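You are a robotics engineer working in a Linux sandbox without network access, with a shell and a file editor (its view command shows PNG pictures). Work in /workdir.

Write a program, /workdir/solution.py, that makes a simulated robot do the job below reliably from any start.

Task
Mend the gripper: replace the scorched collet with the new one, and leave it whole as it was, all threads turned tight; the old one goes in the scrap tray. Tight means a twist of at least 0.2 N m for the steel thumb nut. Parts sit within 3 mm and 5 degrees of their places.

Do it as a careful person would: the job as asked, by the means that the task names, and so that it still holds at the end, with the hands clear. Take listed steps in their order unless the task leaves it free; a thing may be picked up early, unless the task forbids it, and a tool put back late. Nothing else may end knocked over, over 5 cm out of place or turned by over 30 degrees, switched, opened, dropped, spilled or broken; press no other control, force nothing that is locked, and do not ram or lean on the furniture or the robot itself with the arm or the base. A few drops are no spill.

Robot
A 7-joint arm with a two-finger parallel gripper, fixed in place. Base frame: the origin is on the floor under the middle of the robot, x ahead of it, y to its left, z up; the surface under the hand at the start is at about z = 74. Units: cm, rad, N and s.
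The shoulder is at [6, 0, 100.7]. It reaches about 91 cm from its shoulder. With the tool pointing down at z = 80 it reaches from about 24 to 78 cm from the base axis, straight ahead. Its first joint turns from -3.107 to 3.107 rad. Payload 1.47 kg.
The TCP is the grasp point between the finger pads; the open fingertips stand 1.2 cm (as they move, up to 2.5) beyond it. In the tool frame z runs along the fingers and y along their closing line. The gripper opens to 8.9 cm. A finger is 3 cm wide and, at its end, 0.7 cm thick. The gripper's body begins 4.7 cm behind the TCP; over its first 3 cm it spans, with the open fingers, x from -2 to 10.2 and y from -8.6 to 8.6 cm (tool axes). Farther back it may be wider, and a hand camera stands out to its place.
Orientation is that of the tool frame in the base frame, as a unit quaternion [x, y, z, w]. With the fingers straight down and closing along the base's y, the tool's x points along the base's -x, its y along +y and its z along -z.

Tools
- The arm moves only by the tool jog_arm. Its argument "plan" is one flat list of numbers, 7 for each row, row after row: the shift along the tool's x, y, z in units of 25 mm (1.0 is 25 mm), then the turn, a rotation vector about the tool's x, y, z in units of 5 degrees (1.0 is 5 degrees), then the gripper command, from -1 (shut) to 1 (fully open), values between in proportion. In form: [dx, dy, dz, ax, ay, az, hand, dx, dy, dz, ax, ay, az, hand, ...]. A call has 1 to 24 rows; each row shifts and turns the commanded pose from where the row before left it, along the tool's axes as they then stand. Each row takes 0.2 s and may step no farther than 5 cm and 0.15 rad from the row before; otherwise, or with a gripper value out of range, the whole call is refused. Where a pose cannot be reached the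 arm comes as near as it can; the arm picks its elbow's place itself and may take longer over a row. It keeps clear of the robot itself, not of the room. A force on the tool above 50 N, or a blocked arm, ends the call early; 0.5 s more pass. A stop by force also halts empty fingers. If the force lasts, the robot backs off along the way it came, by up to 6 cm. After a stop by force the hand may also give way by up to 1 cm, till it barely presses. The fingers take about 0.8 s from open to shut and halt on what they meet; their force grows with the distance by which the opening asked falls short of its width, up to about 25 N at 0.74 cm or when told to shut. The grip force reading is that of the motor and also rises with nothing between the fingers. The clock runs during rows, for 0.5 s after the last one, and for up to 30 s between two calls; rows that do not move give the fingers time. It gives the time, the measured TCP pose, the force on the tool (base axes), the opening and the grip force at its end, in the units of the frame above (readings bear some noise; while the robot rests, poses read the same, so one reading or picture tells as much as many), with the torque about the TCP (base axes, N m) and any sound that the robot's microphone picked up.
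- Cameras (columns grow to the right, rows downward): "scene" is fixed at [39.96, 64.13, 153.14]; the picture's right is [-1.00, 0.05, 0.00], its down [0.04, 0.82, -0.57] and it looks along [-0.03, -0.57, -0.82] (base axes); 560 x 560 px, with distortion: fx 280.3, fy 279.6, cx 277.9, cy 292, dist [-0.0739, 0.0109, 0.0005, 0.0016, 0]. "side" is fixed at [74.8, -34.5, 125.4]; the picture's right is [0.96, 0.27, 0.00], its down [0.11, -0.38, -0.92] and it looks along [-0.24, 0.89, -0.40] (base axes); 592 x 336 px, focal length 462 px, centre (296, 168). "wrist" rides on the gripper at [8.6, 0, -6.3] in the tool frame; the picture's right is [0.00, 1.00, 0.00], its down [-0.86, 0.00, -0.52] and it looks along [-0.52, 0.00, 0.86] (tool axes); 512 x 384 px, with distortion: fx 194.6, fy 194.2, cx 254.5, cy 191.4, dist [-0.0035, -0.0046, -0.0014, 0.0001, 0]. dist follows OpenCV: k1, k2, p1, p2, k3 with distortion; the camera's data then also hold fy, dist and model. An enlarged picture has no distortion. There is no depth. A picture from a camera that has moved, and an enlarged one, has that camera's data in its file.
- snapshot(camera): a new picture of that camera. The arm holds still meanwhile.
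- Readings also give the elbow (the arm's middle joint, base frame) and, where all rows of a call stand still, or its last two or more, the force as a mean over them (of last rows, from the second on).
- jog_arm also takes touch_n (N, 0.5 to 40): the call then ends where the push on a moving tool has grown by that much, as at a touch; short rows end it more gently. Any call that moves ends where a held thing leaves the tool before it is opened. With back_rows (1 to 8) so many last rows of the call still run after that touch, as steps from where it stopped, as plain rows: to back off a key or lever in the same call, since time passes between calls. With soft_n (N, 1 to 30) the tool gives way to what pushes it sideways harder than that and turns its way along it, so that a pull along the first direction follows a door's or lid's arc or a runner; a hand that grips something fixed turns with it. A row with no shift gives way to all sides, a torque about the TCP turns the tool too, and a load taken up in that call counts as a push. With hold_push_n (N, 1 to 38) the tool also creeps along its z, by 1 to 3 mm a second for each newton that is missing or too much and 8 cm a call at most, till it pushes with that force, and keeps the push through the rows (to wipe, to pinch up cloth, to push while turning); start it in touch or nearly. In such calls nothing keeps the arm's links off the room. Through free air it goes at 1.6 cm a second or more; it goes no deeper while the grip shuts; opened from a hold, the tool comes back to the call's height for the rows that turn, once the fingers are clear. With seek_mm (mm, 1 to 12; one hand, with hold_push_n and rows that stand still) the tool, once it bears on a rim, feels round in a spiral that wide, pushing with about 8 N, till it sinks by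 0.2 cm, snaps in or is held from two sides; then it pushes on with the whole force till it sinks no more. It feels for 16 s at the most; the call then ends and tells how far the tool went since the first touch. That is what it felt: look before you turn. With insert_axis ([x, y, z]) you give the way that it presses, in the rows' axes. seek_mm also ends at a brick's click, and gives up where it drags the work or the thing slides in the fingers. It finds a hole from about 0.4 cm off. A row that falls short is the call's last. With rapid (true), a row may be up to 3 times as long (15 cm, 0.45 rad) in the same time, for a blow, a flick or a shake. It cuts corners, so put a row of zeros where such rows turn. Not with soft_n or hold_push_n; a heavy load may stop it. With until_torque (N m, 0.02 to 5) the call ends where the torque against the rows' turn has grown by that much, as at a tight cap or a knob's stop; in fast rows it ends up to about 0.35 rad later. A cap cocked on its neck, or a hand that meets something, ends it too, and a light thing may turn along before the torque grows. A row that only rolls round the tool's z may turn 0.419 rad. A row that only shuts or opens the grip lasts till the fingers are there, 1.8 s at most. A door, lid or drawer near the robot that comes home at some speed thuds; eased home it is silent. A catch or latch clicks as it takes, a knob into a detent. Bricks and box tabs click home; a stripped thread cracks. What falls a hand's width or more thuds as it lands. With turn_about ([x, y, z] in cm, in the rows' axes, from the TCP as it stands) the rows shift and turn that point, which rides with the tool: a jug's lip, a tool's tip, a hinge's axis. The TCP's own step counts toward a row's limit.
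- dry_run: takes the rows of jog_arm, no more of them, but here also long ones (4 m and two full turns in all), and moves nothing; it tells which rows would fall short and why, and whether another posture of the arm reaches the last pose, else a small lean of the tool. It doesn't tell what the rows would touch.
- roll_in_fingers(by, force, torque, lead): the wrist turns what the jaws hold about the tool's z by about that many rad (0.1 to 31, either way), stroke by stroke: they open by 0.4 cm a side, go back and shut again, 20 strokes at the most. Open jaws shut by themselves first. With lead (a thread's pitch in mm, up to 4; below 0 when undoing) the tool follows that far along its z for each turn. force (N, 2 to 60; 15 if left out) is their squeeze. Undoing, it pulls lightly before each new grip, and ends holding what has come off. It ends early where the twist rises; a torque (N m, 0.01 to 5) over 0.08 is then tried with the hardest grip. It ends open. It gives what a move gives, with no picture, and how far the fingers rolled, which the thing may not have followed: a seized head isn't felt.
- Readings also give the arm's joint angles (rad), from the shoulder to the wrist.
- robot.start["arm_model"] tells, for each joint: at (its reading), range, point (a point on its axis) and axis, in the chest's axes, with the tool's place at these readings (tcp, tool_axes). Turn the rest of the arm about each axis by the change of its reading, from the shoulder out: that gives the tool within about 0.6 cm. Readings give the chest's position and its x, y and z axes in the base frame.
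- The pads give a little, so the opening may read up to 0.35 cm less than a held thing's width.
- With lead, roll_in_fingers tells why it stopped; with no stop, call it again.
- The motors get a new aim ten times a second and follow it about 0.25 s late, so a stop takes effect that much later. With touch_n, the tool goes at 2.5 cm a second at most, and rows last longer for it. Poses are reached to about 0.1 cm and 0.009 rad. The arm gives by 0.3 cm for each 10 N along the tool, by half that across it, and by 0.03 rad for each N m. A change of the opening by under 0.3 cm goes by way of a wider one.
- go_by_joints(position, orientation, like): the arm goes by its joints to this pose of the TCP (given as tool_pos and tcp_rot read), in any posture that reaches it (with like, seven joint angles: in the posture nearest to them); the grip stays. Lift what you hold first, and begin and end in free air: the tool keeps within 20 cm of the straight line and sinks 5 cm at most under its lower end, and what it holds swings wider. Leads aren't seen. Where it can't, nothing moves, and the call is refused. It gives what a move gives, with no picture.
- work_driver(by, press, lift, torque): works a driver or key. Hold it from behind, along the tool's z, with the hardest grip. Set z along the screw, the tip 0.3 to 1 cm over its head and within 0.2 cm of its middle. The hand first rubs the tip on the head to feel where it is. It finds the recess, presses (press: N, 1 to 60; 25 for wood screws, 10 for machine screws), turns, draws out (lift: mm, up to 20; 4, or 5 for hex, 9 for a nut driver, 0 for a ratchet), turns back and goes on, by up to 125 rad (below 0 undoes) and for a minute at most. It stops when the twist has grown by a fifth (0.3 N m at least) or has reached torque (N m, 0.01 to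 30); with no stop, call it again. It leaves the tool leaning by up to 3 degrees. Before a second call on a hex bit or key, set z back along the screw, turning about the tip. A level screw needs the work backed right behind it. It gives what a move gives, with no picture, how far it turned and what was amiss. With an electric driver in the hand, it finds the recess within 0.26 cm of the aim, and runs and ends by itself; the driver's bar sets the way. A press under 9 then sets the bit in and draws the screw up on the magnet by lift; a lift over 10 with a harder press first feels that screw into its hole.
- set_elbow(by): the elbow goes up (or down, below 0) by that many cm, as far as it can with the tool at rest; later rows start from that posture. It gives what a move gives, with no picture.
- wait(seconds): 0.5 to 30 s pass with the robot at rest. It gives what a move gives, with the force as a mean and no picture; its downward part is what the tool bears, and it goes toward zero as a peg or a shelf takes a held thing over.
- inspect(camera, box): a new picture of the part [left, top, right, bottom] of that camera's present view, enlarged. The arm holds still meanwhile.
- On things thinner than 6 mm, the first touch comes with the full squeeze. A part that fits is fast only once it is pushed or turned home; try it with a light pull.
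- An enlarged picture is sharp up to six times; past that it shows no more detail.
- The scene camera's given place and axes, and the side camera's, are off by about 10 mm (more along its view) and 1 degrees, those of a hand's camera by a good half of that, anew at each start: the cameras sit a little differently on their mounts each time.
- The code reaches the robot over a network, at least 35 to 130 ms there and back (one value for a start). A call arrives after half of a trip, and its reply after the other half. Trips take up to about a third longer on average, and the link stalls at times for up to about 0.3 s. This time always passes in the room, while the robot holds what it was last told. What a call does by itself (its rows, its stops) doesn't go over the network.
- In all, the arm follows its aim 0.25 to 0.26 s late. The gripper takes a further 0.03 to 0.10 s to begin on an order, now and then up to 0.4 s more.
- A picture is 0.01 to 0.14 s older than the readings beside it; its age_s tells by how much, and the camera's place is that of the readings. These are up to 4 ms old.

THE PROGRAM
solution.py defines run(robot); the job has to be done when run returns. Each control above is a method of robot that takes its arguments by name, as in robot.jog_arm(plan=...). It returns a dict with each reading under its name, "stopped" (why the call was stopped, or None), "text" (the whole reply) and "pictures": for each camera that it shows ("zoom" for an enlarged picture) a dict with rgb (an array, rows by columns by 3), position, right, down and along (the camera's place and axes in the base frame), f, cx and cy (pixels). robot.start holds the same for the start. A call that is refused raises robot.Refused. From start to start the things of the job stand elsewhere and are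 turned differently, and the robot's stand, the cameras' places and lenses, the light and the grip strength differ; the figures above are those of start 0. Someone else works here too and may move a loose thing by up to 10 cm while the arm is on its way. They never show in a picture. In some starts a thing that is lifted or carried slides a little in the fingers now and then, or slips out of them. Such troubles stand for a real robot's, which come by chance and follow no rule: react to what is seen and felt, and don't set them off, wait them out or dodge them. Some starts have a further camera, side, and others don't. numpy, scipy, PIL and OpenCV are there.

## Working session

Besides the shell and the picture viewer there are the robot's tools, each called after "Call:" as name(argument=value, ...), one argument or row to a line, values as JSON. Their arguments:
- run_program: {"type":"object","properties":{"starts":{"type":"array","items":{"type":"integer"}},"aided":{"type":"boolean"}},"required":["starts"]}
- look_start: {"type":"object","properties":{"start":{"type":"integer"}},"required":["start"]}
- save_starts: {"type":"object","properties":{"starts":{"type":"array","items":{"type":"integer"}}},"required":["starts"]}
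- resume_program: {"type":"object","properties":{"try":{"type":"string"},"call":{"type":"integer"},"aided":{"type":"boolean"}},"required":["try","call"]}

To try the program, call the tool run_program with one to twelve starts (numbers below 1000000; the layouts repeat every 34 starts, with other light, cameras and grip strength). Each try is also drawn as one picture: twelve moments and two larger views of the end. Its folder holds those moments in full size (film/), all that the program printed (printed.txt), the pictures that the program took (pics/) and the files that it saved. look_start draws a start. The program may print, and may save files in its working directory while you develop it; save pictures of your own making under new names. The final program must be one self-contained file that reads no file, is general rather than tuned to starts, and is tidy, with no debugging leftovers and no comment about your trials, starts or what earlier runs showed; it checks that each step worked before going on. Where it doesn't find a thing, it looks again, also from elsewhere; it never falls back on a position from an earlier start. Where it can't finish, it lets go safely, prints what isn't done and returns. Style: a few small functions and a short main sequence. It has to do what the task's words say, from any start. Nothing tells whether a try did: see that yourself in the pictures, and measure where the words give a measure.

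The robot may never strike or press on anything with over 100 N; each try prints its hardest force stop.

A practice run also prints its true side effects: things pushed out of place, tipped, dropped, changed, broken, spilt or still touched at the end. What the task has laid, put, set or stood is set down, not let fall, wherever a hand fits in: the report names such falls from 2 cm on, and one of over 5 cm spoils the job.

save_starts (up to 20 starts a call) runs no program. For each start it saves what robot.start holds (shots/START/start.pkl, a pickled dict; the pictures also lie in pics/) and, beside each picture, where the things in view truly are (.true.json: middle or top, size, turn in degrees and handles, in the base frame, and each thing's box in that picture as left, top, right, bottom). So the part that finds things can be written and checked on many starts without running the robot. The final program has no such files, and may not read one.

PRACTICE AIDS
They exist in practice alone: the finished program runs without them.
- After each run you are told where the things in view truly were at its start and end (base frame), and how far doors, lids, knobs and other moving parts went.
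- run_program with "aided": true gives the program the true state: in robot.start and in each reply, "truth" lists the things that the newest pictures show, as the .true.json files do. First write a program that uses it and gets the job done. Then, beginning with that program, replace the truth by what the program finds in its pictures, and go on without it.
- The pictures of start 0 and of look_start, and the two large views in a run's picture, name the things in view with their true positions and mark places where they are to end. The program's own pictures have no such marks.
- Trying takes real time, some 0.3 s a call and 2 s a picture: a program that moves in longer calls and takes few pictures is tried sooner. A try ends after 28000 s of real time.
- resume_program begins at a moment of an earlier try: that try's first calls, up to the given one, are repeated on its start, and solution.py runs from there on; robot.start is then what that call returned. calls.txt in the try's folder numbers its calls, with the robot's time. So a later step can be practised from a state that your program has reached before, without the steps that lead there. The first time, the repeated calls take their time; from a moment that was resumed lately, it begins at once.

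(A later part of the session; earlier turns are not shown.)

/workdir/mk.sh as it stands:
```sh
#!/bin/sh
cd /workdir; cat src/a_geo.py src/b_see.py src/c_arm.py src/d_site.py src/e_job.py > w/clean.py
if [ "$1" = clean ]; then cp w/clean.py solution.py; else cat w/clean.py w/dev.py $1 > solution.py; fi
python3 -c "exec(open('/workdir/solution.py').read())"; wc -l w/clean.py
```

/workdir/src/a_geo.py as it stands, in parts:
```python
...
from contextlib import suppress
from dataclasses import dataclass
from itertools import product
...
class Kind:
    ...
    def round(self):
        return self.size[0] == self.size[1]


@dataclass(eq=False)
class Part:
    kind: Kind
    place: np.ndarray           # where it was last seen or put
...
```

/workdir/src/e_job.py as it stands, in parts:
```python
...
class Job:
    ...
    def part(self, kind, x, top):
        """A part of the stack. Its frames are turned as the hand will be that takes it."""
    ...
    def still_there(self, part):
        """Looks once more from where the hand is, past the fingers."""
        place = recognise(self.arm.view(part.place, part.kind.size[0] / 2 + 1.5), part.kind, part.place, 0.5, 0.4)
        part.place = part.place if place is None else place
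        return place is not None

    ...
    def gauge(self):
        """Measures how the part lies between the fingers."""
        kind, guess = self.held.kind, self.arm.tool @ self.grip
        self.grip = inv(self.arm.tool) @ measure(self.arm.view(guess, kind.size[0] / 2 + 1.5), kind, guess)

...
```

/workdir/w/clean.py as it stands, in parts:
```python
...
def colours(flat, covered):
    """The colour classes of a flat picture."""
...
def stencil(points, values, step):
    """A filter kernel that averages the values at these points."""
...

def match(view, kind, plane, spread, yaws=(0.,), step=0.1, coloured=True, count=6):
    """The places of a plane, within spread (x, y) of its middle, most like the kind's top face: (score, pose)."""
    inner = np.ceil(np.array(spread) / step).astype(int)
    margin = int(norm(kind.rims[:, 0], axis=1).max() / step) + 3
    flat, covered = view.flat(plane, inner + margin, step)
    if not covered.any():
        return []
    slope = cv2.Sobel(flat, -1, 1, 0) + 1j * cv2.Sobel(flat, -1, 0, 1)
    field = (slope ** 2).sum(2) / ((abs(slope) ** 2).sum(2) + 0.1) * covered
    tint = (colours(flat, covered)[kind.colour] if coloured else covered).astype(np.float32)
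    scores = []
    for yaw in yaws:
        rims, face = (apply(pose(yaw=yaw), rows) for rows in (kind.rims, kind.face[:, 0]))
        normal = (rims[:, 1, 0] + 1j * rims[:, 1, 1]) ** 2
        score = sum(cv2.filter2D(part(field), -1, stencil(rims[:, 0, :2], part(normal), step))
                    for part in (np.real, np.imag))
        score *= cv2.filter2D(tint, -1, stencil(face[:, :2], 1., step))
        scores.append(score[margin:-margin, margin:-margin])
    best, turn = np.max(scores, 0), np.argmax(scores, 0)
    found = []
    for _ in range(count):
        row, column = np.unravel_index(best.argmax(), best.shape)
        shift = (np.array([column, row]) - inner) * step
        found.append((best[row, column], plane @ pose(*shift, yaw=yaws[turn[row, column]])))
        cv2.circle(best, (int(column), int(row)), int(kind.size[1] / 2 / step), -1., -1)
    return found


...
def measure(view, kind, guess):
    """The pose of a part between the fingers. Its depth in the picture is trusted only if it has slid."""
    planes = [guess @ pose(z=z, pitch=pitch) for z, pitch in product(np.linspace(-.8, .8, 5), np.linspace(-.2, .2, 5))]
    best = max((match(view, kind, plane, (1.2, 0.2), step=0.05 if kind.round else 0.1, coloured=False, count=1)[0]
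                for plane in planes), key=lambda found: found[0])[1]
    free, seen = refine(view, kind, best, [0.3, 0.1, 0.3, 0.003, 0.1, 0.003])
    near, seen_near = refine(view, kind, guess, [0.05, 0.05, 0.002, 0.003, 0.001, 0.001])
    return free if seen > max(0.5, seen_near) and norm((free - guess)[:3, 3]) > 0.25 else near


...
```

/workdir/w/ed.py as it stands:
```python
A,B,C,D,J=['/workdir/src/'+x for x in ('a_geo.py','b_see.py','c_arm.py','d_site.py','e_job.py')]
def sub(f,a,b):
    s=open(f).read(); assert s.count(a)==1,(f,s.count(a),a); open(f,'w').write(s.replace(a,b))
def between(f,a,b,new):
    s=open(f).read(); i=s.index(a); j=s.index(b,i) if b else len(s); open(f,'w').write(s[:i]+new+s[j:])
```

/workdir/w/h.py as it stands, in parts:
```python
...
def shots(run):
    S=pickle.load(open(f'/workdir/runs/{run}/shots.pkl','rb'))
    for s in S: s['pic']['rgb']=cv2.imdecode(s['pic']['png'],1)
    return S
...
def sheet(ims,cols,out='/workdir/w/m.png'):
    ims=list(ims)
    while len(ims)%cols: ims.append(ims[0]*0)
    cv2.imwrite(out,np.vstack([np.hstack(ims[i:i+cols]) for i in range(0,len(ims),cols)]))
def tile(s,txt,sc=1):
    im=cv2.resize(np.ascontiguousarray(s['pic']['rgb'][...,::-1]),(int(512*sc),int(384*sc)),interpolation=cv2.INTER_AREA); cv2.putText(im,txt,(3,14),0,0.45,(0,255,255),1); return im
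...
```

```bash
cd /workdir; for r in runs/020_start[291]; do echo $r; grep 'RAISED\|^tighten\|run_down' $r/log.txt | cut -c1-150| tr '\n' ';'; echo; awk '/^TIGHTEN_NUTS/{p=1} p' $r/log.txt | grep '   stroke' | awk '{printf "%s ", $(NF-3)}'; echo; done; grep -v '^     \.' runs/020_start8/log.txt | grep -v '^     fit' | awk '/CARRY.*stripper plate seat/{p=1} p' | head -50 | cut -c1-220
```

```text
runs/020_start1
 run_down thumb nut -> True (0.2s); run_down thumb nut -> True (0.2s);tighten thumb nut -> 0.00 (0.0s);tighten thumb nut -> 0.00 (0.0s);tighten thumb nut -> 0.00 (0.0s);tighten thumb nut -> 0.00 (0.0s);tighten thumb nut -> 1.00 (0.1s);tighten thumb nut -> 0.00 (0.1s);tighten thumb nut -> 1.00 (0.1s);tighten thumb nut -> 1.00 (0.1s);tighten thumb nut -> 1.00 (0.1s);tighten thumb nut -> 1.00 (0.1s);
2.40 2.40 2.39 2.40 0.31 1.59 0.62 0.32 1.59 0.15 1.60 0.36 1.58 0.03 1.60 
runs/020_start2
 run_down thumb nut -> True (0.2s); run_down thumb nut -> True (0.2s);tighten thumb nut -> 0.00 (0.1s);tighten thumb nut -> 0.00 (0.1s);tighten thumb nut -> 0.00 (0.1s);tighten thumb nut -> 0.00 (0.1s);tighten thumb nut -> 1.00 (0.1s);tighten thumb nut -> 0.00 (0.1s);tighten thumb nut -> 1.00 (0.1s);tighten thumb nut -> 1.00 (0.1s);tighten thumb nut -> 1.00 (0.1s);tighten thumb nut -> 1.00 (0.1s);
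2.40 2.40 2.38 2.39 0.24 1.59 0.70 0.28 1.59 0.21 1.59 0.29 1.59 0.07 1.59 
runs/020_start9
  HAUL RAISED Missed('the fingers are empty'); SET_DOWN RAISED Missed('the fingers are empty'); run_down thumb nut -> True (0.2s); run_down thumb nut -> True (0.2s);tighten thumb nut -> 0.00 (0.1s);tighten thumb nut -> 0.00 (0.1s);tighten thumb nut -> 0.00 (0.1s);tighten thumb nut -> 0.00 (0.1s);tighten thumb nut -> 1.00 (0.1s);tighten thumb nut -> 1.00 (0.1s);tighten thumb nut -> 1.00 (0.1s);tighten thumb nut -> 1.00 (0.1s);
2.40 2.40 2.39 2.40 0.26 1.59 0.56 1.59 0.27 1.59 0.33 1.59 
CARRY 746.5 stripper plate seat
 FIND 747.9 stripper plate
   shot 35 [106, 50, 408, 277]
   candidates stripper plate [ 38.04 -46.43  74.83][-90.1   0.    0. ] 2.0 0.1 -> ['0.88 [ 38.04 -46.23  74.83]', '0.19 [ 37.84 -48.43  74.83]', '0.03 [ 36.64 -44.43  74.83]'] (0.2s)
  recognise stripper plate [ 38.04 -46.43  74.83][-90.1   0.    0. ] -> [ 38.05 -46.28  74.81][-90.2   0.    0. ] ERR [0.05 0.12 0.01] yaw -90.0 tilt 0 (0.2s)
 TAKE 750.8 stripper plate
  roomiest  stripper plate -> [ 38.05 -46.28  76.4 ][-90.2   0.   -0. ] polar [-0.97 56.29 76.4  -0.61  0.   -0.  ] reach 16.2 (0.0s)
   settle [ 38.05 -46.28  77.8 ][-90.2   0.   -0. ] 0.08 -> off [-0.02  0.01  0.01] (0.0s)
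   feel 76.40117613312476 0.3 -> True z 76.29 (0.0s)
   shot 36 [0, 0, 512, 384]
   candidates stripper plate [ 38.05 -46.28  74.81][-90.2   0.    0. ] 0.5 0.1 -> ['0.31 [ 38.04 -46.48  74.81]', '-1.00 [ 37.45 -45.67  74.81]', '-1.00 [ 37.45 -45.67  74.81]'] (0.2s)
  recognise stripper plate [ 38.05 -46.28  74.81][-90.2   0.    0. ] 0.5 0.4 -> None truth [([38.0, -46.4, 74.4], -90.0, 0)] (0.3s)
 TAKE RAISED Missed('the stripper plate is no longer there')
RECOVER 759.0 stripper plate
   feel 90.0 0.5 -> True z 90.12 (0.0s)
 FIND 768.1 stripper plate
   shot 37 [105, 50, 407, 277]
   candidates stripper plate [ 38.05 -46.28  74.83][-90.2   0.    0. ] 2.0 0.1 -> ['0.91 [ 38.05 -46.28  74.83]', '0.06 [ 37.05 -44.27  74.83]', '0.06 [ 37.04 -48.27  74.83]'] (0.2s)
  recognise stripper plate [ 38.05 -46.28  74.83][-90.2   0.    0. ] -> [ 38.02 -46.33  74.81][-90.1   0.    0. ] ERR [0.02 0.07 0.01] yaw -90.0 tilt 0 (0.2s)
 TAKE 770.6 stripper plate
  roomiest  stripper plate -> [ 38.02 -46.33  76.4 ][-90.1   0.   -0. ] polar [-0.97 56.32 76.4  -0.61  0.   -0.  ] reach 16.2 (0.0s)
   settle [ 38.02 -46.33  77.8 ][-90.1   0.   -0. ] 0.08 -> off [-0.01 -0.02  0.06] (0.0s)
   feel 76.3997807476361 0.3 -> True z 76.46 (0.0s)
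   shot 38 [0, 0, 512, 384]
   candidates stripper plate [ 38.02 -46.33  74.81][-90.1   0.    0. ] 0.5 0.1 -> ['0.31 [ 38.02 -46.53  74.81]', '-1.00 [ 37.42 -45.73  74.81]', '-1.00 [ 37.42 -45.73  74.81]'] (0.2s)
  recognise stripper plate [ 38.02 -46.33  74.81][-90.1   0.    0. ] 0.5 0.4 -> None truth [([38.0, -46.4, 74.4], -90.0, 0)] (0.3s)
 TAKE RAISED Missed('the stripper plate is no longer there')
RECOVER 778.4 stripper plate
   feel 90.0 0.5 -> True z 90.14 (0.0s)
 FIND 787.7 stripper plate
   shot 39 [104, 51, 405, 277]
   candidates stripper plate [ 38.02 -46.33  74.83][-90.1   0.    0. ] 2.0 0.1 -> ['0.90 [ 38.02 -46.33  74.83]', '0.05 [ 36.83 -44.33  74.83]', '0.05 [ 37.02 -48.33  74.83]'] (0.2s)
  recognise stripper plate [ 38.02 -46.33  74.83][-90.1   0.    0. ] -> [ 37.99 -46.3   74.81][-90.2   0.    0. ] ERR [-0.01  0.1   0.01] yaw -90.0 tilt 0 (0.3s)
 TAKE 790.3 stripper plate
  roomiest  stripper plate -> [ 37.99 -46.3   76.4 ][-90.2   0.   -0. ] polar [-0.97 56.28 76.4  -0.61  0.   -0.  ] reach 16.2 (0.0s)
   settle [ 37.99 -46.3   77.8 ][-90.2   0.   -0. ] 0.08 -> off [ 0.   -0.08  0.06] (0.0s)
   feel 76.39873372087455 0.3 -> True z 76.41 (0.0s)
   shot 40 [0, 0, 512, 384]
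   candidates stripper plate [ 37.99 -46.3   74.81][-90.2   0.    0. ] 0.5 0.1 -> ['0.31 [ 37.99 -46.5   74.81]', '-1.00 [ 37.39 -45.7   74.81]', '-1.00 [ 37.39 -45.7   74.81]'] (0.1s)
  recognise stripper plate [ 37.99 -46.3   74.81][-90.2   0.    0. ] 0.5 0.4 -> None truth [([38.0, -46.4, 74.4], -90.0, 0)] (0.2s)
 TAKE RAISED Missed('the stripper plate is no longer there')
RECOVER 798.1 stripper plate
   feel 90.0 0.5 -> True z 90.16 (0.0s)
 FIND 807.2 stripper plate
   shot 41 [103, 50, 405, 277]
   candidates stripper plate [ 37.99 -46.3   74.83][-90.2   0.    0. ] 2.0 0.1 -> ['0.90 [ 37.99 -46.3   74.83]', '0.06 [ 36.99 -44.3   74.83]', '0.05 [ 39.18 -48.3   74.83]'] (0.2s)
  recognise stripper plate [ 37.99 -46.3   74.83][-90.2   0.    0. ] -> [ 38.01 -46.26  74.81][-90.1   0.    0. ] ERR [0.01 0.14 0.01] yaw -90.0 tilt 0 (0.3s)
 TAKE 809.8 stripper plate
  roomiest  stripper plate -> [ 38.01 -46.26  76.4 ][-90.1   0.   -0. ] polar [-0.97 56.25 76.4  -0.61  0.   -0.  ] reach 16.2 (0.0s)
   settle [ 38.01 -46.26  77.8 ][-90.1   0.   -0. ] 0.08 -> off [ 0.01 -0.01  0.03] (0.0s)
```

```bash
cd /workdir && cat > w/t20.py <<'EOF'
exec(open('/workdir/w/h.py').read())
ims=[]
for run in ('020_start8','020_start2','020_start1','020_start9'):
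    S=shots(run)
    for i,s in enumerate(S):
        if s['tag'].startswith('still_there') and s['pic']['f']<260 and len(ims)<9 and not (run=='020_start8' and i>36):
            ims.append(tile(s,f'{run} {i}',0.8))
sheet(ims,3)
EOF
python3 w/t20.py; grep -h -A1 'candidates.* 0.5 0.1' runs/020*/log.txt runs/017*/log.txt | grep candidates | sed 's/\[.*-> \[./ /' | awk '{print $2,$3,$4,$5}' | sed 's/\[.*//' | sort | uniq | tr '\n' ';'
```

```text
keeper plate 0.95 ;keeper plate 0.96 ;keeper plate 0.97 ;new collet 0.81 ;new collet 0.83 ;new collet 0.85 ;new collet 0.86 ;new collet 0.89 ;new collet 0.93 ;new collet 0.94 ;new collet 0.95 ;scrap tray 0.51 ;scrap tray 0.54 ;scrap tray 0.58 ;scrap tray 0.61 ;scrap tray 0.88 ;scrap tray 0.89 ;spacer 0.59 ;spacer 0.62 ;spacer 0.68 ;spacer 0.70 ;spacer 0.72 ;spacer 0.73 ;spacer 0.75 ;spacer 0.76 ;spacer 0.78 ;stripper plate 0.30 ;stripper plate 0.31 ;stripper plate 0.32 ;stripper plate 0.42 ;stripper plate 0.65 ;stripper plate 0.66 ;stripper plate 0.82 ;stripper plate 0.83 ;stripper plate 0.84 ;thumb nut 0.67 ;thumb nut 0.71 ;thumb nut 0.76 ;thumb nut 0.81 ;thumb nut 0.82 ;thumb nut 0.85 ;thumb nut 0.89 ;thumb nut 0.90 ;thumb nut 0.91 ;thumb nut 0.92 ;thumb nut 0.93 ;thumb nut 0.94 ;thumb nut 0.95 ;thumb nut 0.97 ;
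```

View /workdir/w/m.png

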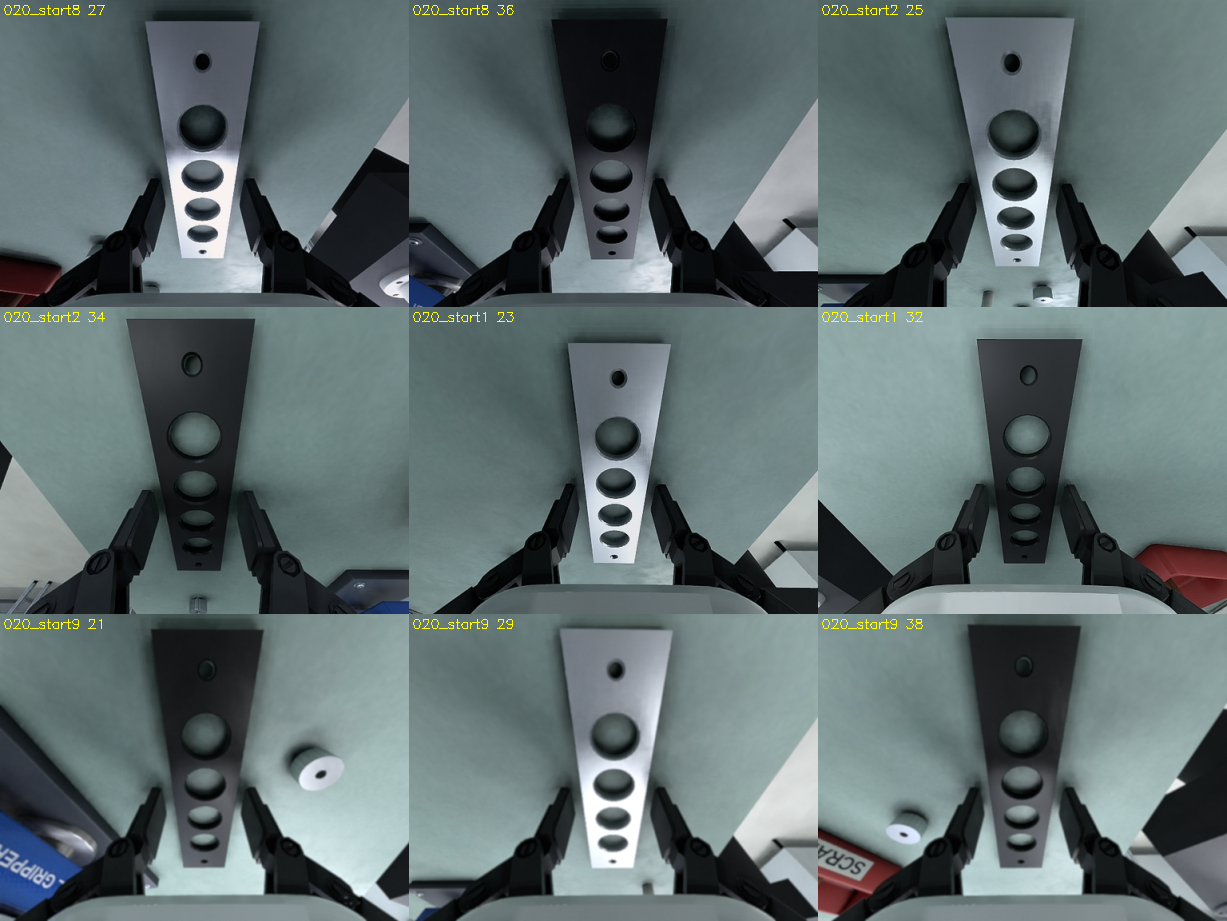

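```bash
cd /workdir && python3 - <<'EOF'
exec(open('/workdir/w/ed.py').read())
sub(A,"from dataclasses import dataclass","from dataclasses import dataclass, replace")
sub(B,"step=0.1, coloured=True, count=6)","step=0.1, count=6)")
sub(B,"(colours(flat, covered)[kind.colour] if coloured else covered).astype(np.float32)","colours(flat, covered)[kind.colour].astype(np.float32)")
sub(B,"score *= cv2.filter2D(tint, -1, stencil(face[:, :2], 1., step))","score *= np.minimum(cv2.filter2D(tint, -1, stencil(face[:, :2], 1.6, step)), 1)")
sub(B,"else 0.1, coloured=False, count=1)","else 0.1, count=1)")
sub(A,'''        return self.size[0] == self.size[1]
''','''        return self.size[0] == self.size[1]

    @property
    def shape(self):
        return replace(self, colour='any')
''')
sub(J,"1.5), part.kind, part.place, 0.5, 0.4)","1.5), part.kind.shape, part.place, 0.5, 0.4)")
sub(J,"1.5), kind, guess)","1.5), kind.shape, guess)")
EOF
./mk.sh; grep -A1 "^CARRY" runs/020_start9/log.txt | grep '^     \.' | cut -c1-260; grep -h 'settle' runs/020_start2/log.txt | sed 's/.*off//' | head -70 | tr '\n' ' '; awk '/^     \./{n++} /settle/{print n; } !/^     \./{n=0}' runs/020_start2/log.txt | tr '\n' ' '
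```

```text
976 w/clean.py
     . 129.5 [38.49 41.54 90.96][ 52.9 -31.1  -0.5] aim [0. 0. 0.] F [-0.5, 0.1, 0.0] Tz -0.03 w 8.87 0.0 q3 0.862 q7 0.072 ez 129.89 {'out of reach, approached as far as the arm can': 'row 1'}
     . 251.7 [39.24 35.61 89.93][47.3  0.  -0.1] aim [0. 0. 0.] F [0.2, -0.6, 0.4] Tz -0.02 w 4.14 0.1 q3 0.899 q7 0.147 ez 128.95 {'out of reach, approached as far as the arm can': 'row 1'}
     . 370.6 [49.96 11.04 89.89][14.4 -0.   0.3] aim [0. 0. 0.] F [0.7, -0.9, 0.8] Tz -0.03 w 4.09 0.1 q3 0.768 q7 0.016 ez 129.73 {'out of reach, approached as far as the arm can': 'row 1'}
     . 429.4 [34.5  26.44 89.99][-45.   -0.1   0.1] aim [0. 0. 0.] F [0.9, -0.3, 0.1] Tz 0.0 w 6.26 0.1 q3 0.805 q7 1.346 ez 130.13 {'out of reach, approached as far as the arm can': 'row 1'}
     . 462.3 [51.8  2.5 89.9][ 3.   0.  -0.1] aim [0. 0. 0.] F [1.0, 0.4, 0.3] Tz 0.03 w 3.0 0.0 q3 0.946 q7 0.065 ez 129.65 {'out of reach, approached as far as the arm can': 'row 1'}
     . 496.0 [27.93 42.96 90.05][62.8  0.1  0.2] aim [0. 0. 0.] F [0.3, 0.1, -0.5] Tz 0.01 w 2.97 0.1 q3 1.15 q7 0.223 ez 128.08 {'out of reach, approached as far as the arm can': 'row 1'}
     . 528.9 [67.39 -6.   90.07][-45.    0.2   0.2] aim [0. 0. 0.] F [-0.4, -0.2, -0.3] Tz 0.0 w 6.22 0.2 q3 0.377 q7 0.819 ez 122.4 {'out of reach, approached as far as the arm can': 'row 1'}
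     . 564.3 [43.5  48.16 89.88][52.  -0.1  0.1] aim [0. 0. 0.] F [-0.4, -0.1, 0.0] Tz 0.02 w 4.01 0.1 q3 0.473 q7 0.168 ez 122.57 {'out of reach, approached as far as the arm can': 'row 1'}
     . 631.4 [62.86 29.97 90.24][-45.    0.1  -0. ] aim [0. 0. 0.] F [-0.5, -0.1, -0.2] Tz -0.02 w 4.03 0.2 q3 0.237 q7 1.356 ez 120.88 {'out of reach, approached as far as the arm can': 'row 1'}
     . 670.7 [63.95 28.7  89.99][-44.9   0.   -0. ] aim [0. 0. 0.] F [0.3, -0.5, 0.0] Tz 0.01 w 6.25 0.0 q3 0.171 q7 1.306 ez 120.1 {'out of reach, approached as far as the arm can': 'row 1'}
     . 710.1 [57.89 34.81 89.97][135.2  -0.1   0.3] aim [0. 0. 0.] F [0.6, -0.8, 1.1] Tz 0.02 w 2.95 0.0 q3 0.218 q7 -1.693 ez 121.94 {'out of reach, approached as far as the arm can': 'row 1'}
     . 757.5 [70.22 22.27 89.92][-45.    0.3   0.2] aim [0. 0. 0.] F [-0.4, 0.4, -0.3] Tz 0.0 w 3.0 0.0 q3 0.251 q7 1.199 ez 116.27 {'out of reach, approached as far as the arm can': 'row 1'}
     . 794.4 [64.02 28.68 90.15][-45.    0.3   0. ] aim [0. 0. 0.] F [0.0, -0.2, -0.3] Tz 0.03 w 6.24 0.2 q3 0.311 q7 1.354 ez 120.02 {'out of reach, approached as far as the arm can': 'row 1'}
     . 894.0 [57.85 34.99 89.88][-103.6   -0.1   -0.2] aim [0. 0. 0.] F [0.2, 0.5, 0.3] Tz -0.01 w 4.08 0.0 q3 -0.223 q7 2.321 ez 121.79 {'out of reach, approached as far as the arm can': 'row 1'}
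 [0.   0.01 0.02] (0.0s)  [ 0.03 -0.02 -0.04] (0.0s)  [ 0.06 -0.02  0.14] (0.0s)  [-0.07  0.04  0.02] (0.0s)  [ 0.02  0.   -0.09] (0.0s)  [ 0.05  0.07 -0.06] (0.0s)  [-0.05  0.02  0.01] (0.0s)  [-0.02  0.03  0.01] (0.0s)  [0.   0.   0.07] (0.0s)  [-0.04  0.05 -0.03] (0.0s)  [-0.    0.08 -0.  ] (0.0s)  [-0.06 -0.04  0.07] (0.0s)  [-0.09  0.02  0.05] (0.0s)  [-0.03 -0.01 -0.04] (0.0s)  [-0.01 -0.06  0.06] (0.0s)  [0.02 0.07 0.02] (0.0s)  [ 0.02 -0.01  0.07] (0.0s)  [-0.05 -0.05 -0.11] (0.0s)  [-0.05 -0.02  0.02] (0.0s)  [ 0.03 -0.04  0.01] (0.0s)  [ 0.06 -0.05 -0.12] (0.0s)  [-0.04  0.01  0.06] (0.0s)  [0.04 0.06 0.  ] (0.0s)  [ 0.02 -0.06 -0.03] (0.0s)  [ 0.02 -0.03  0.07] (0.0s)  [-0.05  0.01  0.07] (0.0s)  [-0.05  0.02 -0.01] (0.0s)  [ 0.   -0.   -0.06] (0.0s)  [ 0.01 -0.   -0.05] (0.0s)  [0.01 0.01 0.03] (0.0s)  [ 0.01 -0.01  0.04] (0.0s)  [0.01 0.01 0.  ] (0.0s)  [ 0.03 -0.07  0.01] (0.0s)  [ 0.06  0.   -0.06] (0.0s)  [ 0.08  0.01 -0.01] (0.0s)  [-0.03  0.01 -0.03] (0.0s)  [-0.    0.01 -0.02] (0.0s)  [-0.05 -0.08  0.03] (0.0s)  [ 0.01  0.03 -0.06] (0.0s)  [ 0.05 -0.06 -0.07] (0.0s)  [ 0.03  0.07 -0.02] (0.0s)  [ 0.06  0.03 -0.06] (0.0s)  [ 0.02 -0.08 -0.1 ] (0.0s)  [0.02 0.01 0.07] (0.0s)  [ 0.02 -0.01 -0.02] (0.0s)  [0.02 0.01 0.07] (0.0s)  [ 0.08 -0.03  0.13] (0.0s)  [-0.07 -0.04  0.04] (0.0s)  [-0.06  0.02 -0.03] (0.0s)  [-0.06  0.06  0.01] (0.0s)  [-0.09 -0.01  0.05] (0.0s)  [-0.02 -0.03 -0.15] (0.0s)  [-0.05  0.01 -0.09] (0.0s)  [0.01 0.09 0.07] (0.0s)  [-0.05 -0.02  0.07] (0.0s)  [-0.06  0.04  0.04] (0.0s)  [-0.    0.06 -0.14] (0.0s)  [0.08 0.05 0.02] (0.0s)  [-0.01 -0.01  0.02] (0.0s)  [ 0.07 -0.02  0.07] (0.0s)  [ 0.06 -0.   -0.03] (0.0s)  [-0.05  0.02 -0.01] (0.0s)  [-0.01  0.04 -0.02] (0.0s)  [-0.02  0.01  0.03] (0.0s)  [-0.08 -0.01  0.01] (0.0s)  [0.07 0.01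 0.04] (0.0s)  [ 0.05  0.01 -0.  ] (0.0s)  [0.05 0.03 0.04] (0.0s)  [-0.03  0.02 -0.07] (0.0s)  [ 0.01 -0.07  0.04] (0.0s) 6 2 3 4 4 3 4 4 4 5 4 3 4 4 3 3 3 3 9 6 4 4 4 5 5 12 5 4 4 3 6 7 5 12 5 7 4 3 3 4 2 4 2 4 12 2 3 3 2 5 2 3 4 2 3 3 3 2 4 2 4 3 2 4 3 5 3 3 4 2 2 3 4 2 4 3 2 
```

Call:
run_program(
  starts=[8,3,10,11,12,13,14,15,16,17,18,19],
  aided=true,
)

```text
start 8: the program ran to its end; ended at 1281 s after 668 calls; force stops 0; side effects: none; picture: runs/021_start8/film.png
truly, at the start (base frame, cm): collet middle [60.5, -24.6, 81.8], turned -90.0 degrees; new collet middle [68.1, -37.8, 76.0], turned 137.0 degrees; collet middle [60.5, -31.8, 81.8], turned -90.0 degrees; collet middle [60.5, -35.4, 81.8], turned -90.0 degrees; silver keeper plate middle [60.5, -30.0, 80.6], turned -90.0 degrees; black stripper plate middle [60.5, -30.0, 83.4], turned -90.0 degrees; white spacer middle [60.5, -38.8, 82.0], turned -90.0 degrees; steel thumb nut middle [60.5, -21.2, 84.5], turned -90.0 degrees; steel thumb nut middle [60.5, -38.8, 84.5], turned -90.0 degrees; scorched collet middle [60.5, -28.2, 81.8], turned -90.0 degrees; scrap top [63.7, 1.3, 74.4], turned -116.0 degrees
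truly, at the end (base frame, cm): collet middle [60.5, -24.6, 81.8], turned -90.0 degrees; new collet middle [60.6, -28.2, 81.8], turned -125.0 degrees; collet middle [60.5, -31.8, 81.8], turned -90.0 degrees; collet middle [60.5, -35.4, 81.8], turned -90.0 degrees; silver keeper plate middle [60.5, -30.0, 80.6], turned -90.0 degrees; black stripper plate middle [60.6, -30.0, 83.4], turned -90.0 degrees; white spacer middle [60.6, -21.2, 82.0], turned -90.0 degrees; white spacer middle [60.5, -38.8, 82.0], turned -90.0 degrees; steel thumb nut middle [60.5, -21.2, 84.5], turned -84.0 degrees; steel thumb nut middle [60.5, -38.8, 84.5], turned -173.0 degrees; scorched collet middle [64.0, 1.1, 76.4], turned -178.0 degrees; scrap top [63.7, 1.3, 74.4], turned -116.0 degrees; scrap tray middle [63.7, 1.3, 75.5], turned -116.0 degrees; leaflet middle [83.2, -22.1, 87.3], turned -90.0 degrees

start 3: the program ran to its end; ended at 1607 s after 816 calls; force stops 0; side effects: none; picture: runs/021_start3/film.png
truly, at the start (base frame, cm): collet middle [60.5, -19.6, 81.8], turned -90.0 degrees; new collet middle [54.6, -47.9, 76.0], turned -165.0 degrees; collet middle [60.5, -26.8, 81.8], turned -90.0 degrees; collet middle [60.5, -30.4, 81.8], turned -90.0 degrees; silver keeper plate middle [60.5, -25.0, 80.6], turned -90.0 degrees; black stripper plate middle [60.5, -25.0, 83.4], turned -90.0 degrees; white spacer middle [60.5, -33.8, 82.0], turned -90.0 degrees; steel thumb nut middle [60.5, -16.2, 84.5], turned -90.0 degrees; steel thumb nut middle [60.5, -33.8, 84.5], turned -90.0 degrees; scorched collet middle [60.5, -23.2, 81.8], turned -90.0 degrees; scrap top [69.7, 2.1, 74.4], turned -99.0 degrees
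truly, at the end (base frame, cm): collet middle [60.5, -19.6, 81.8], turned -90.0 degrees; new collet middle [60.5, -23.3, 81.8], turned 150.0 degrees; collet middle [60.5, -26.8, 81.8], turned -90.0 degrees; collet middle [60.5, -30.4, 81.8], turned -90.0 degrees; silver keeper plate middle [60.5, -25.0, 80.6], turned -90.0 degrees; black stripper plate middle [60.6, -25.0, 83.4], turned -90.0 degrees; white spacer middle [60.5, -16.2, 82.0], turned -90.0 degrees; white spacer middle [60.5, -33.9, 82.0], turned -95.0 degrees; steel thumb nut middle [60.5, -16.2, 84.5], turned -82.0 degrees; steel thumb nut middle [60.5, -33.8, 84.5], turned -164.0 degrees; scorched collet middle [69.5, 1.9, 76.4], turned 2.0 degrees; scrap top [69.7, 2.1, 74.4], turned -99.0 degrees; scrap tray middle [69.7, 2.1, 75.5], turned -99.0 degrees

start 10: the program ran to its end; ended at 1446 s after 774 calls; force stops 0; side effects: none; picture: runs/021_start10/film.png
truly, at the start (base frame, cm): collet middle [56.6, 43.1, 81.8], turned -45.0 degrees; new collet middle [61.2, 55.7, 76.0], turned -105.0 degrees; collet middle [61.7, 38.0, 81.8], turned -45.0 degrees; collet middle [64.3, 35.4, 81.8], turned -45.0 degrees; silver keeper plate middle [60.5, 39.2, 80.6], turned -45.0 degrees; black stripper plate middle [60.5, 39.2, 83.4], turned -45.0 degrees; white spacer middle [66.7, 33.0, 82.0], turned -45.0 degrees; steel thumb nut middle [54.2, 45.5, 84.5], turned -45.0 degrees; steel thumb nut middle [66.7, 33.0, 84.5], turned -45.0 degrees; scorched collet middle [59.2, 40.5, 81.8], turned -45.0 degrees; scrap top [46.6, 59.5, 74.4], turned -10.0 degrees
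truly, at the end (base frame, cm): collet middle [56.6, 43.1, 81.8], turned -45.0 degrees; new collet middle [59.2, 40.6, 81.8], turned -7.0 degrees; collet middle [61.7, 38.0, 81.8], turned -45.0 degrees; collet middle [64.3, 35.4, 81.8], turned -45.0 degrees; silver keeper plate middle [60.5, 39.3, 80.6], turned -45.0 degrees; black stripper plate middle [60.5, 39.2, 83.4], turned -45.0 degrees; white spacer middle [66.7, 33.0, 82.0], turned -126.0 degrees; steel thumb nut middle [54.2, 45.5, 84.5], turned -56.0 degrees; steel thumb nut middle [66.7, 33.0, 84.5], turned -108.0 degrees; scorched collet middle [46.9, 59.4, 76.4], turned -125.0 degrees; scrap top [46.6, 59.5, 74.4], turned -10.0 degrees; scrap tray middle [46.6, 59.5, 75.5], turned -10.0 degrees

start 11: the program ran to its end; ended at 1609 s after 840 calls; force stops 0; side effects: none; picture: runs/021_start11/film.png
truly, at the start (base frame, cm): collet middle [53.1, 39.5, 81.8], turned -45.0 degrees; new collet middle [84.5, 26.3, 76.0], turned 7.0 degrees; collet middle [58.2, 34.4, 81.8], turned -45.0 degrees; collet middle [60.7, 31.9, 81.8], turned -45.0 degrees; silver keeper plate middle [56.9, 35.7, 80.6], turned -45.0 degrees; black stripper plate middle [56.9, 35.7, 83.4], turned -45.0 degrees; white spacer middle [50.7, 41.9, 82.0], turned -45.0 degrees; white spacer middle [63.1, 29.5, 82.0], turned -45.0 degrees; steel thumb nut middle [50.7, 41.9, 84.5], turned -45.0 degrees; steel thumb nut middle [63.1, 29.5, 84.5], turned -45.0 degrees; scorched collet middle [55.6, 37.0, 81.8], turned -45.0 degrees; scrap top [46.4, 54.3, 74.4], turned -47.0 degrees
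truly, at the end (base frame, cm): collet middle [53.1, 39.5, 81.8], turned -45.0 degrees; new collet middle [55.6, 37.0, 81.8], turned -58.0 degrees; collet middle [58.2, 34.4, 81.8], turned -45.0 degrees; collet middle [60.7, 31.9, 81.8], turned -45.0 degrees; silver keeper plate middle [57.0, 35.7, 80.6], turned -45.0 degrees; black stripper plate middle [56.9, 35.8, 83.4], turned -45.0 degrees; white spacer middle [50.8, 41.9, 82.0], turned -114.0 degrees; white spacer middle [63.2, 29.5, 82.0], turned -24.0 degrees; steel thumb nut middle [50.7, 41.9, 84.5], turned -45.0 degrees; steel thumb nut middle [63.1, 29.5, 84.5], turned -108.0 degrees; scorched collet middle [46.4, 54.3, 76.4], turned 53.0 degrees; scrap top [46.4, 54.3, 74.4], turned -47.0 degrees; scrap tray middle [46.4, 54.3, 75.5], turned -47.0 degrees

start 12: the program ran to its end; ended at 259 s after 99 calls; force stops 1, the hardest at 54 N; side effects: none; picture: runs/021_start12/film.png
truly, at the start (base frame, cm): collet middle [60.5, -9.6, 81.8], turned -90.0 degrees; new collet middle [43.2, -14.1, 76.0], turned 162.0 degrees; collet middle [60.5, -16.8, 81.8], turned -90.0 degrees; collet middle [60.5, -20.4, 81.8], turned -90.0 degrees; silver keeper plate middle [60.5, -15.0, 80.6], turned -90.0 degrees; black stripper plate middle [60.5, -15.0, 83.4], turned -90.0 degrees; white spacer middle [60.5, -6.2, 82.0], turned -90.0 degrees; white spacer middle [60.5, -23.8, 82.0], turned -90.0 degrees; steel thumb nut middle [60.5, -6.2, 84.5], turned -90.0 degrees; steel thumb nut middle [60.5, -23.8, 84.5], turned -90.0 degrees; scorched collet middle [60.5, -13.2, 81.8], turned -90.0 degrees; scrap top [52.4, 12.0, 74.4], turned -52.0 degrees; scrap tray middle [52.4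, 12.0, 75.5], turned -52.0 degrees
truly, at the end (base frame, cm): collet middle [60.5, -9.6, 81.8], turned -90.0 degrees; new collet middle [43.2, -14.1, 76.0], turned 162.0 degrees; collet middle [60.5, -16.8, 81.8], turned -90.0 degrees; collet middle [60.5, -20.4, 81.8], turned -90.0 degrees; silver keeper plate middle [60.5, -15.0, 80.6], turned -90.0 degrees; black stripper plate middle [60.5, -15.0, 83.4], turned -90.0 degrees; white spacer middle [60.5, -6.2, 82.0], turned -90.0 degrees; white spacer middle [60.6, -23.8, 82.0], turned -90.0 degrees; steel thumb nut middle [60.5, -6.2, 84.5], turned -90.0 degrees; steel thumb nut middle [60.5, -23.8, 84.5], turned -90.0 degrees; scorched collet middle [60.5, -13.2, 81.8], turned -90.0 degrees; scrap top [52.4, 12.0, 74.4], turned -52.0 degrees; scrap tray middle [52.4, 12.0, 75.5], turned -52.0 degrees
Stopped: stopped in row 2: the force on the tool passed its limit at 54 N (the readings are from after the stop); the commanded pose is now the measured one. Not done: take apart, change collet, put together, tighten nuts, check.

start 13: the program ran to its end; ended at 1218 s after 656 calls; force stops 0; side effects: none; picture: runs/021_start13/film.png
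truly, at the start (base frame, cm): collet middle [60.5, -9.6, 81.8], turned -90.0 degrees; new collet middle [71.0, -37.8, 76.0], turned -165.0 degrees; collet middle [60.5, -16.8, 81.8], turned -90.0 degrees; collet middle [60.5, -20.4, 81.8], turned -90.0 degrees; silver keeper plate middle [60.5, -15.0, 80.6], turned -90.0 degrees; black stripper plate middle [60.5, -15.0, 83.4], turned -90.0 degrees; white spacer middle [60.5, -6.2, 82.0], turned -90.0 degrees; white spacer middle [60.5, -23.8, 82.0], turned -90.0 degrees; steel thumb nut middle [60.5, -6.2, 84.5], turned -90.0 degrees; steel thumb nut middle [60.5, -23.8, 84.5], turned -90.0 degrees; scorched collet middle [60.5, -13.2, 81.8], turned -90.0 degrees; scrap top [54.9, 9.9, 74.4], turned -66.0 degrees
truly, at the end (base frame, cm): collet middle [60.5, -9.6, 81.8], turned -90.0 degrees; new collet middle [60.6, -13.2, 81.8], turned 135.0 degrees; collet middle [60.5, -16.8, 81.8], turned -90.0 degrees; collet middle [60.5, -20.4, 81.8], turned -90.0 degrees; silver keeper plate middle [60.5, -15.0, 80.6], turned -90.0 degrees; black stripper plate middle [60.6, -15.0, 83.4], turned -90.0 degrees; white spacer middle [60.5, -6.1, 82.0], turned -89.0 degrees; white spacer middle [60.5, -23.8, 82.0], turned -90.0 degrees; steel thumb nut middle [60.5, -6.2, 84.5], turned -92.0 degrees; steel thumb nut middle [60.5, -23.8, 84.5], turned 76.0 degrees; scorched collet middle [55.0, 9.7, 76.4], turned 11.0 degrees; scrap top [55.0, 9.9, 74.4], turned -66.0 degrees; scrap tray middle [55.0, 9.9, 75.5], turned -66.0 degrees

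start 14: the program ran to its end; ended at 1289 s after 674 calls; force stops 0; side effects: none; picture: runs/021_start14/film.png
truly, at the start (base frame, cm): collet middle [60.2, 32.5, 81.8], turned -45.0 degrees; new collet middle [84.3, 13.2, 76.0], turned 47.0 degrees; collet middle [65.3, 27.4, 81.8], turned -45.0 degrees; collet middle [67.8, 24.8, 81.8], turned -45.0 degrees; silver keeper plate middle [64.0, 28.6, 80.6], turned -45.0 degrees; black stripper plate middle [64.0, 28.6, 83.4], turned -45.0 degrees; white spacer middle [57.8, 34.9, 82.0], turned -45.0 degrees; steel thumb nut middle [57.8, 34.9, 84.5], turned -45.0 degrees; steel thumb nut middle [70.2, 22.4, 84.5], turned -45.0 degrees; scorched collet middle [62.7, 29.9, 81.8], turned -45.0 degrees; scrap top [45.3, 42.8, 74.4], turned -82.0 degrees
truly, at the end (base frame, cm): collet middle [60.2, 32.5, 81.8], turned -45.0 degrees; new collet middle [62.8, 29.9, 81.8], turned 173.0 degrees; collet middle [65.3, 27.4, 81.8], turned -45.0 degrees; collet middle [67.8, 24.8, 81.8], turned -45.0 degrees; silver keeper plate middle [64.1, 28.6, 80.6], turned -45.0 degrees; black stripper plate middle [64.1, 28.6, 83.4], turned -45.0 degrees; white spacer middle [57.8, 34.9, 82.0], turned -45.0 degrees; steel thumb nut middle [57.8, 34.9, 84.5], turned -48.0 degrees; steel thumb nut middle [70.2, 22.4, 84.5], turned -104.0 degrees; scorched collet middle [45.4, 42.7, 76.4], turned -133.0 degrees; scrap top [45.3, 42.8, 74.4], turned -82.0 degrees; scrap tray middle [45.3, 42.8, 75.5], turned -82.0 degrees

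start 15: the program ran to its end; ended at 722 s after 332 calls; force stops 0; side effects: none; picture: runs/021_start15/film.png
truly, at the start (base frame, cm): collet middle [53.1, 46.6, 81.8], turned -45.0 degrees; new collet middle [44.1, 33.2, 76.0], turned 82.0 degrees; collet middle [58.2, 41.5, 81.8], turned -45.0 degrees; collet middle [60.7, 39.0, 81.8], turned -45.0 degrees; silver keeper plate middle [56.9, 42.8, 80.6], turned -45.0 degrees; black stripper plate middle [56.9, 42.8, 83.4], turned -45.0 degrees; white spacer middle [50.7, 49.0, 82.0], turned -45.0 degrees; white spacer middle [63.1, 36.6, 82.0], turned -45.0 degrees; steel thumb nut middle [50.7, 49.0, 84.5], turned -45.0 degrees; steel thumb nut middle [63.1, 36.6, 84.5], turned -45.0 degrees; scorched collet middle [55.6, 44.1, 81.8], turned -45.0 degrees; scrap top [43.9, 60.9, 74.4], turned -51.0 degrees
truly, at the end (base frame, cm): collet middle [53.1, 46.6, 81.8], turned -45.0 degrees; new collet middle [44.1, 33.2, 76.0], turned 82.0 degrees; collet middle [58.2, 41.5, 81.8], turned -45.0 degrees; collet middle [60.7, 39.0, 81.8], turned -45.0 degrees; silver keeper plate middle [67.9, 4.1, 74.4], turned -45.0 degrees; black stripper plate middle [19.5, 55.6, 74.4], turned -45.0 degrees; white spacer middle [35.1, 28.0, 75.0], turned 44.0 degrees; white spacer middle [51.2, 10.8, 75.0], turned 13.0 degrees; steel thumb nut middle [48.2, 19.9, 74.7], turned -168.0 degrees; steel thumb nut middle [30.4, 36.9, 74.7], turned -115.0 degrees; scorched collet middle [44.2, 59.7, 76.4], turned -119.0 degrees; scrap top [43.9, 60.9, 74.4], turned -51.0 degrees; scrap tray middle [43.9, 60.9, 75.5], turned -51.0 degrees; leaflet middle [72.9, 58.2, 87.3], turned -46.0 degrees
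Stopped: the new collet can't be found. Not done: change collet, put together, tighten nuts, check.

start 16: the program ran to its end; ended at 98 s after 49 calls; force stops 0; side effects: none; picture: runs/021_start16/film.png
truly, at the start (base frame, cm): collet middle [60.5, -14.6, 81.8], turned -90.0 degrees; new collet middle [73.5, -39.1, 76.0], turned 134.0 degrees; collet middle [60.5, -21.8, 81.8], turned -90.0 degrees; collet middle [60.5, -25.4, 81.8], turned -90.0 degrees; silver keeper plate middle [60.5, -20.0, 80.6], turned -90.0 degrees; black stripper plate middle [60.5, -20.0, 83.4], turned -90.0 degrees; white spacer middle [60.5, -11.2, 82.0], turned -90.0 degrees; steel thumb nut middle [60.5, -11.2, 84.5], turned -90.0 degrees; steel thumb nut middle [60.5, -28.8, 84.5], turned -90.0 degrees; scorched collet middle [60.5, -18.2, 81.8], turned -90.0 degrees; scrap top [60.2, 4.7, 74.4], turned -97.0 degrees; scrap tray middle [60.2, 4.7, 75.5], turned -97.0 degrees
truly, at the end (base frame, cm): collet middle [60.5, -14.6, 81.8], turned -90.0 degrees; new collet middle [73.5, -39.1, 76.0], turned 134.0 degrees; collet middle [60.5, -21.8, 81.8], turned -90.0 degrees; collet middle [60.5, -25.4, 81.8], turned -90.0 degrees; silver keeper plate middle [60.5, -20.0, 80.6], turned -90.0 degrees; black stripper plate middle [60.5, -20.0, 83.4], turned -90.0 degrees; white spacer middle [60.5, -11.2, 82.0], turned -90.0 degrees; steel thumb nut middle [60.5, -11.2, 84.5], turned -90.0 degrees; steel thumb nut middle [60.5, -28.8, 84.5], turned -90.0 degrees; scorched collet middle [60.5, -18.2, 81.8], turned -90.0 degrees; scrap top [60.2, 4.7, 74.4], turned -97.0 degrees; scrap tray middle [60.2, 4.7, 75.5], turned -97.0 degrees
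Stopped: 2 collets look scorched. Not done: survey, take apart, change collet, put together, tighten nuts, check.

start 17: the program ran to its end; ended at 1338 s after 694 calls; force stops 0; side effects: none; picture: runs/021_start17/film.png
truly, at the start (base frame, cm): collet middle [60.5, -9.6, 81.8], turned -90.0 degrees; new collet middle [71.0, -37.5, 76.0], turned 162.0 degrees; collet middle [60.5, -16.8, 81.8], turned -90.0 degrees; collet middle [60.5, -20.4, 81.8], turned -90.0 degrees; silver keeper plate middle [60.5, -15.0, 80.6], turned -90.0 degrees; black stripper plate middle [60.5, -15.0, 83.4], turned -90.0 degrees; white spacer middle [60.5, -23.8, 82.0], turned -90.0 degrees; steel thumb nut middle [60.5, -6.2, 84.5], turned -90.0 degrees; steel thumb nut middle [60.5, -23.8, 84.5], turned -90.0 degrees; scorched collet middle [60.5, -13.2, 81.8], turned -90.0 degrees; scrap top [63.0, 12.9, 74.4], turned -54.0 degrees
truly, at the end (base frame, cm): collet middle [60.5, -9.6, 81.8], turned -90.0 degrees; new collet middle [60.5, -13.3, 81.8], turned -87.0 degrees; collet middle [60.5, -16.8, 81.8], turned -90.0 degrees; collet middle [60.5, -20.4, 81.8], turned -90.0 degrees; silver keeper plate middle [60.5, -15.0, 80.6], turned -90.0 degrees; black stripper plate middle [60.6, -15.0, 83.4], turned -90.0 degrees; white spacer middle [60.5, -6.2, 82.0], turned -90.0 degrees; white spacer middle [60.5, -23.8, 82.0], turned -90.0 degrees; steel thumb nut middle [60.5, -6.2, 84.5], turned -93.0 degrees; steel thumb nut middle [60.5, -23.8, 84.5], turned -162.0 degrees; scorched collet middle [62.9, 13.0, 76.4], turned -167.0 degrees; scrap top [63.0, 12.9, 74.4], turned -54.0 degrees; scrap tray middle [63.0, 12.9, 75.5], turned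 -54.0 degrees

start 18: the program ran to its end; ended at 1290 s after 677 calls; force stops 0; side effects: none; picture: runs/021_start18/film.png
truly, at the start (base frame, cm): collet middle [56.6, 36.0, 81.8], turned -45.0 degrees; new collet middle [84.2, 23.1, 76.0], turned 138.0 degrees; collet middle [61.7, 30.9, 81.8], turned -45.0 degrees; collet middle [64.3, 28.4, 81.8], turned -45.0 degrees; silver keeper plate middle [60.5, 32.2, 80.6], turned -45.0 degrees; black stripper plate middle [60.5, 32.2, 83.4], turned -45.0 degrees; white spacer middle [54.2, 38.4, 82.0], turned -45.0 degrees; white spacer middle [66.7, 26.0, 82.0], turned -45.0 degrees; steel thumb nut middle [54.2, 38.4, 84.5], turned -45.0 degrees; steel thumb nut middle [66.7, 26.0, 84.5], turned -45.0 degrees; scorched collet middle [59.2, 33.4, 81.8], turned -45.0 degrees; scrap top [46.9, 56.8, 74.4], turned -53.0 degrees; scrap tray middle [46.9, 56.8, 75.5], turned -53.0 degrees
truly, at the end (base frame, cm): collet middle [56.7, 36.0, 81.8], turned -45.0 degrees; new collet middle [59.2, 33.4, 81.8], turned -138.0 degrees; collet middle [61.7, 30.9, 81.8], turned -45.0 degrees; collet middle [64.3, 28.3, 81.8], turned -45.0 degrees; silver keeper plate middle [60.5, 32.1, 80.6], turned -45.0 degrees; black stripper plate middle [60.5, 32.2, 83.4], turned -45.0 degrees; white spacer middle [54.3, 38.4, 82.0], turned -45.0 degrees; white spacer middle [66.7, 26.0, 82.0], turned -44.0 degrees; steel thumb nut middle [54.2, 38.4, 84.5], turned -46.0 degrees; steel thumb nut middle [66.7, 25.9, 84.5], turned -109.0 degrees; scorched collet middle [47.0, 56.7, 76.4], turned -126.0 degrees; scrap top [46.9, 56.8, 74.4], turned -53.0 degrees; scrap tray middle [46.9, 56.8, 75.5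], turned -53.0 degrees

start 19: the program ran to its end; ended at 1256 s after 625 calls; force stops 0; side effects: none; picture: runs/021_start19/film.png
truly, at the start (base frame, cm): collet middle [19.6, 60.5, 81.8], turned 0.0 degrees; new collet middle [45.0, 53.2, 76.0], turned 135.0 degrees; collet middle [26.8, 60.5, 81.8], turned 0.0 degrees; collet middle [30.4, 60.5, 81.8], turned 0.0 degrees; silver keeper plate middle [25.0, 60.5, 80.6], turned 0.0 degrees; black stripper plate middle [25.0, 60.5, 83.4], turned 0.0 degrees; white spacer middle [33.8, 60.5, 82.0], turned 0.0 degrees; steel thumb nut middle [16.2, 60.5, 84.5], turned 0.0 degrees; steel thumb nut middle [33.8, 60.5, 84.5], turned 0.0 degrees; scorched collet middle [23.2, 60.5, 81.8], turned 0.0 degrees; scrap top [1.9, 61.0, 74.4], turned -1.0 degrees
truly, at the end (base frame, cm): collet middle [19.6, 60.5, 81.8], turned 0.0 degrees; new collet middle [23.3, 60.5, 81.8], turned 81.0 degrees; collet middle [26.8, 60.5, 81.8], turned 0.0 degrees; collet middle [30.4, 60.5, 81.8], turned 0.0 degrees; silver keeper plate middle [25.1, 60.5, 80.6], turned 0.0 degrees; black stripper plate middle [25.0, 60.5, 83.4], turned 0.0 degrees; white spacer middle [16.3, 60.6, 82.0], turned -1.0 degrees; white spacer middle [33.8, 60.5, 82.0], turned 1.0 degrees; steel thumb nut middle [16.2, 60.5, 84.5], turned -10.0 degrees; steel thumb nut middle [33.8, 60.5, 84.5], turned -63.0 degrees; scorched collet middle [2.0, 61.1, 76.4], turned 94.0 degrees; scrap top [1.9, 61.0, 74.4], turned -1.0 degrees; scrap tray middle [1.9, 61.0, 75.5], turned -1.0 degrees
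```

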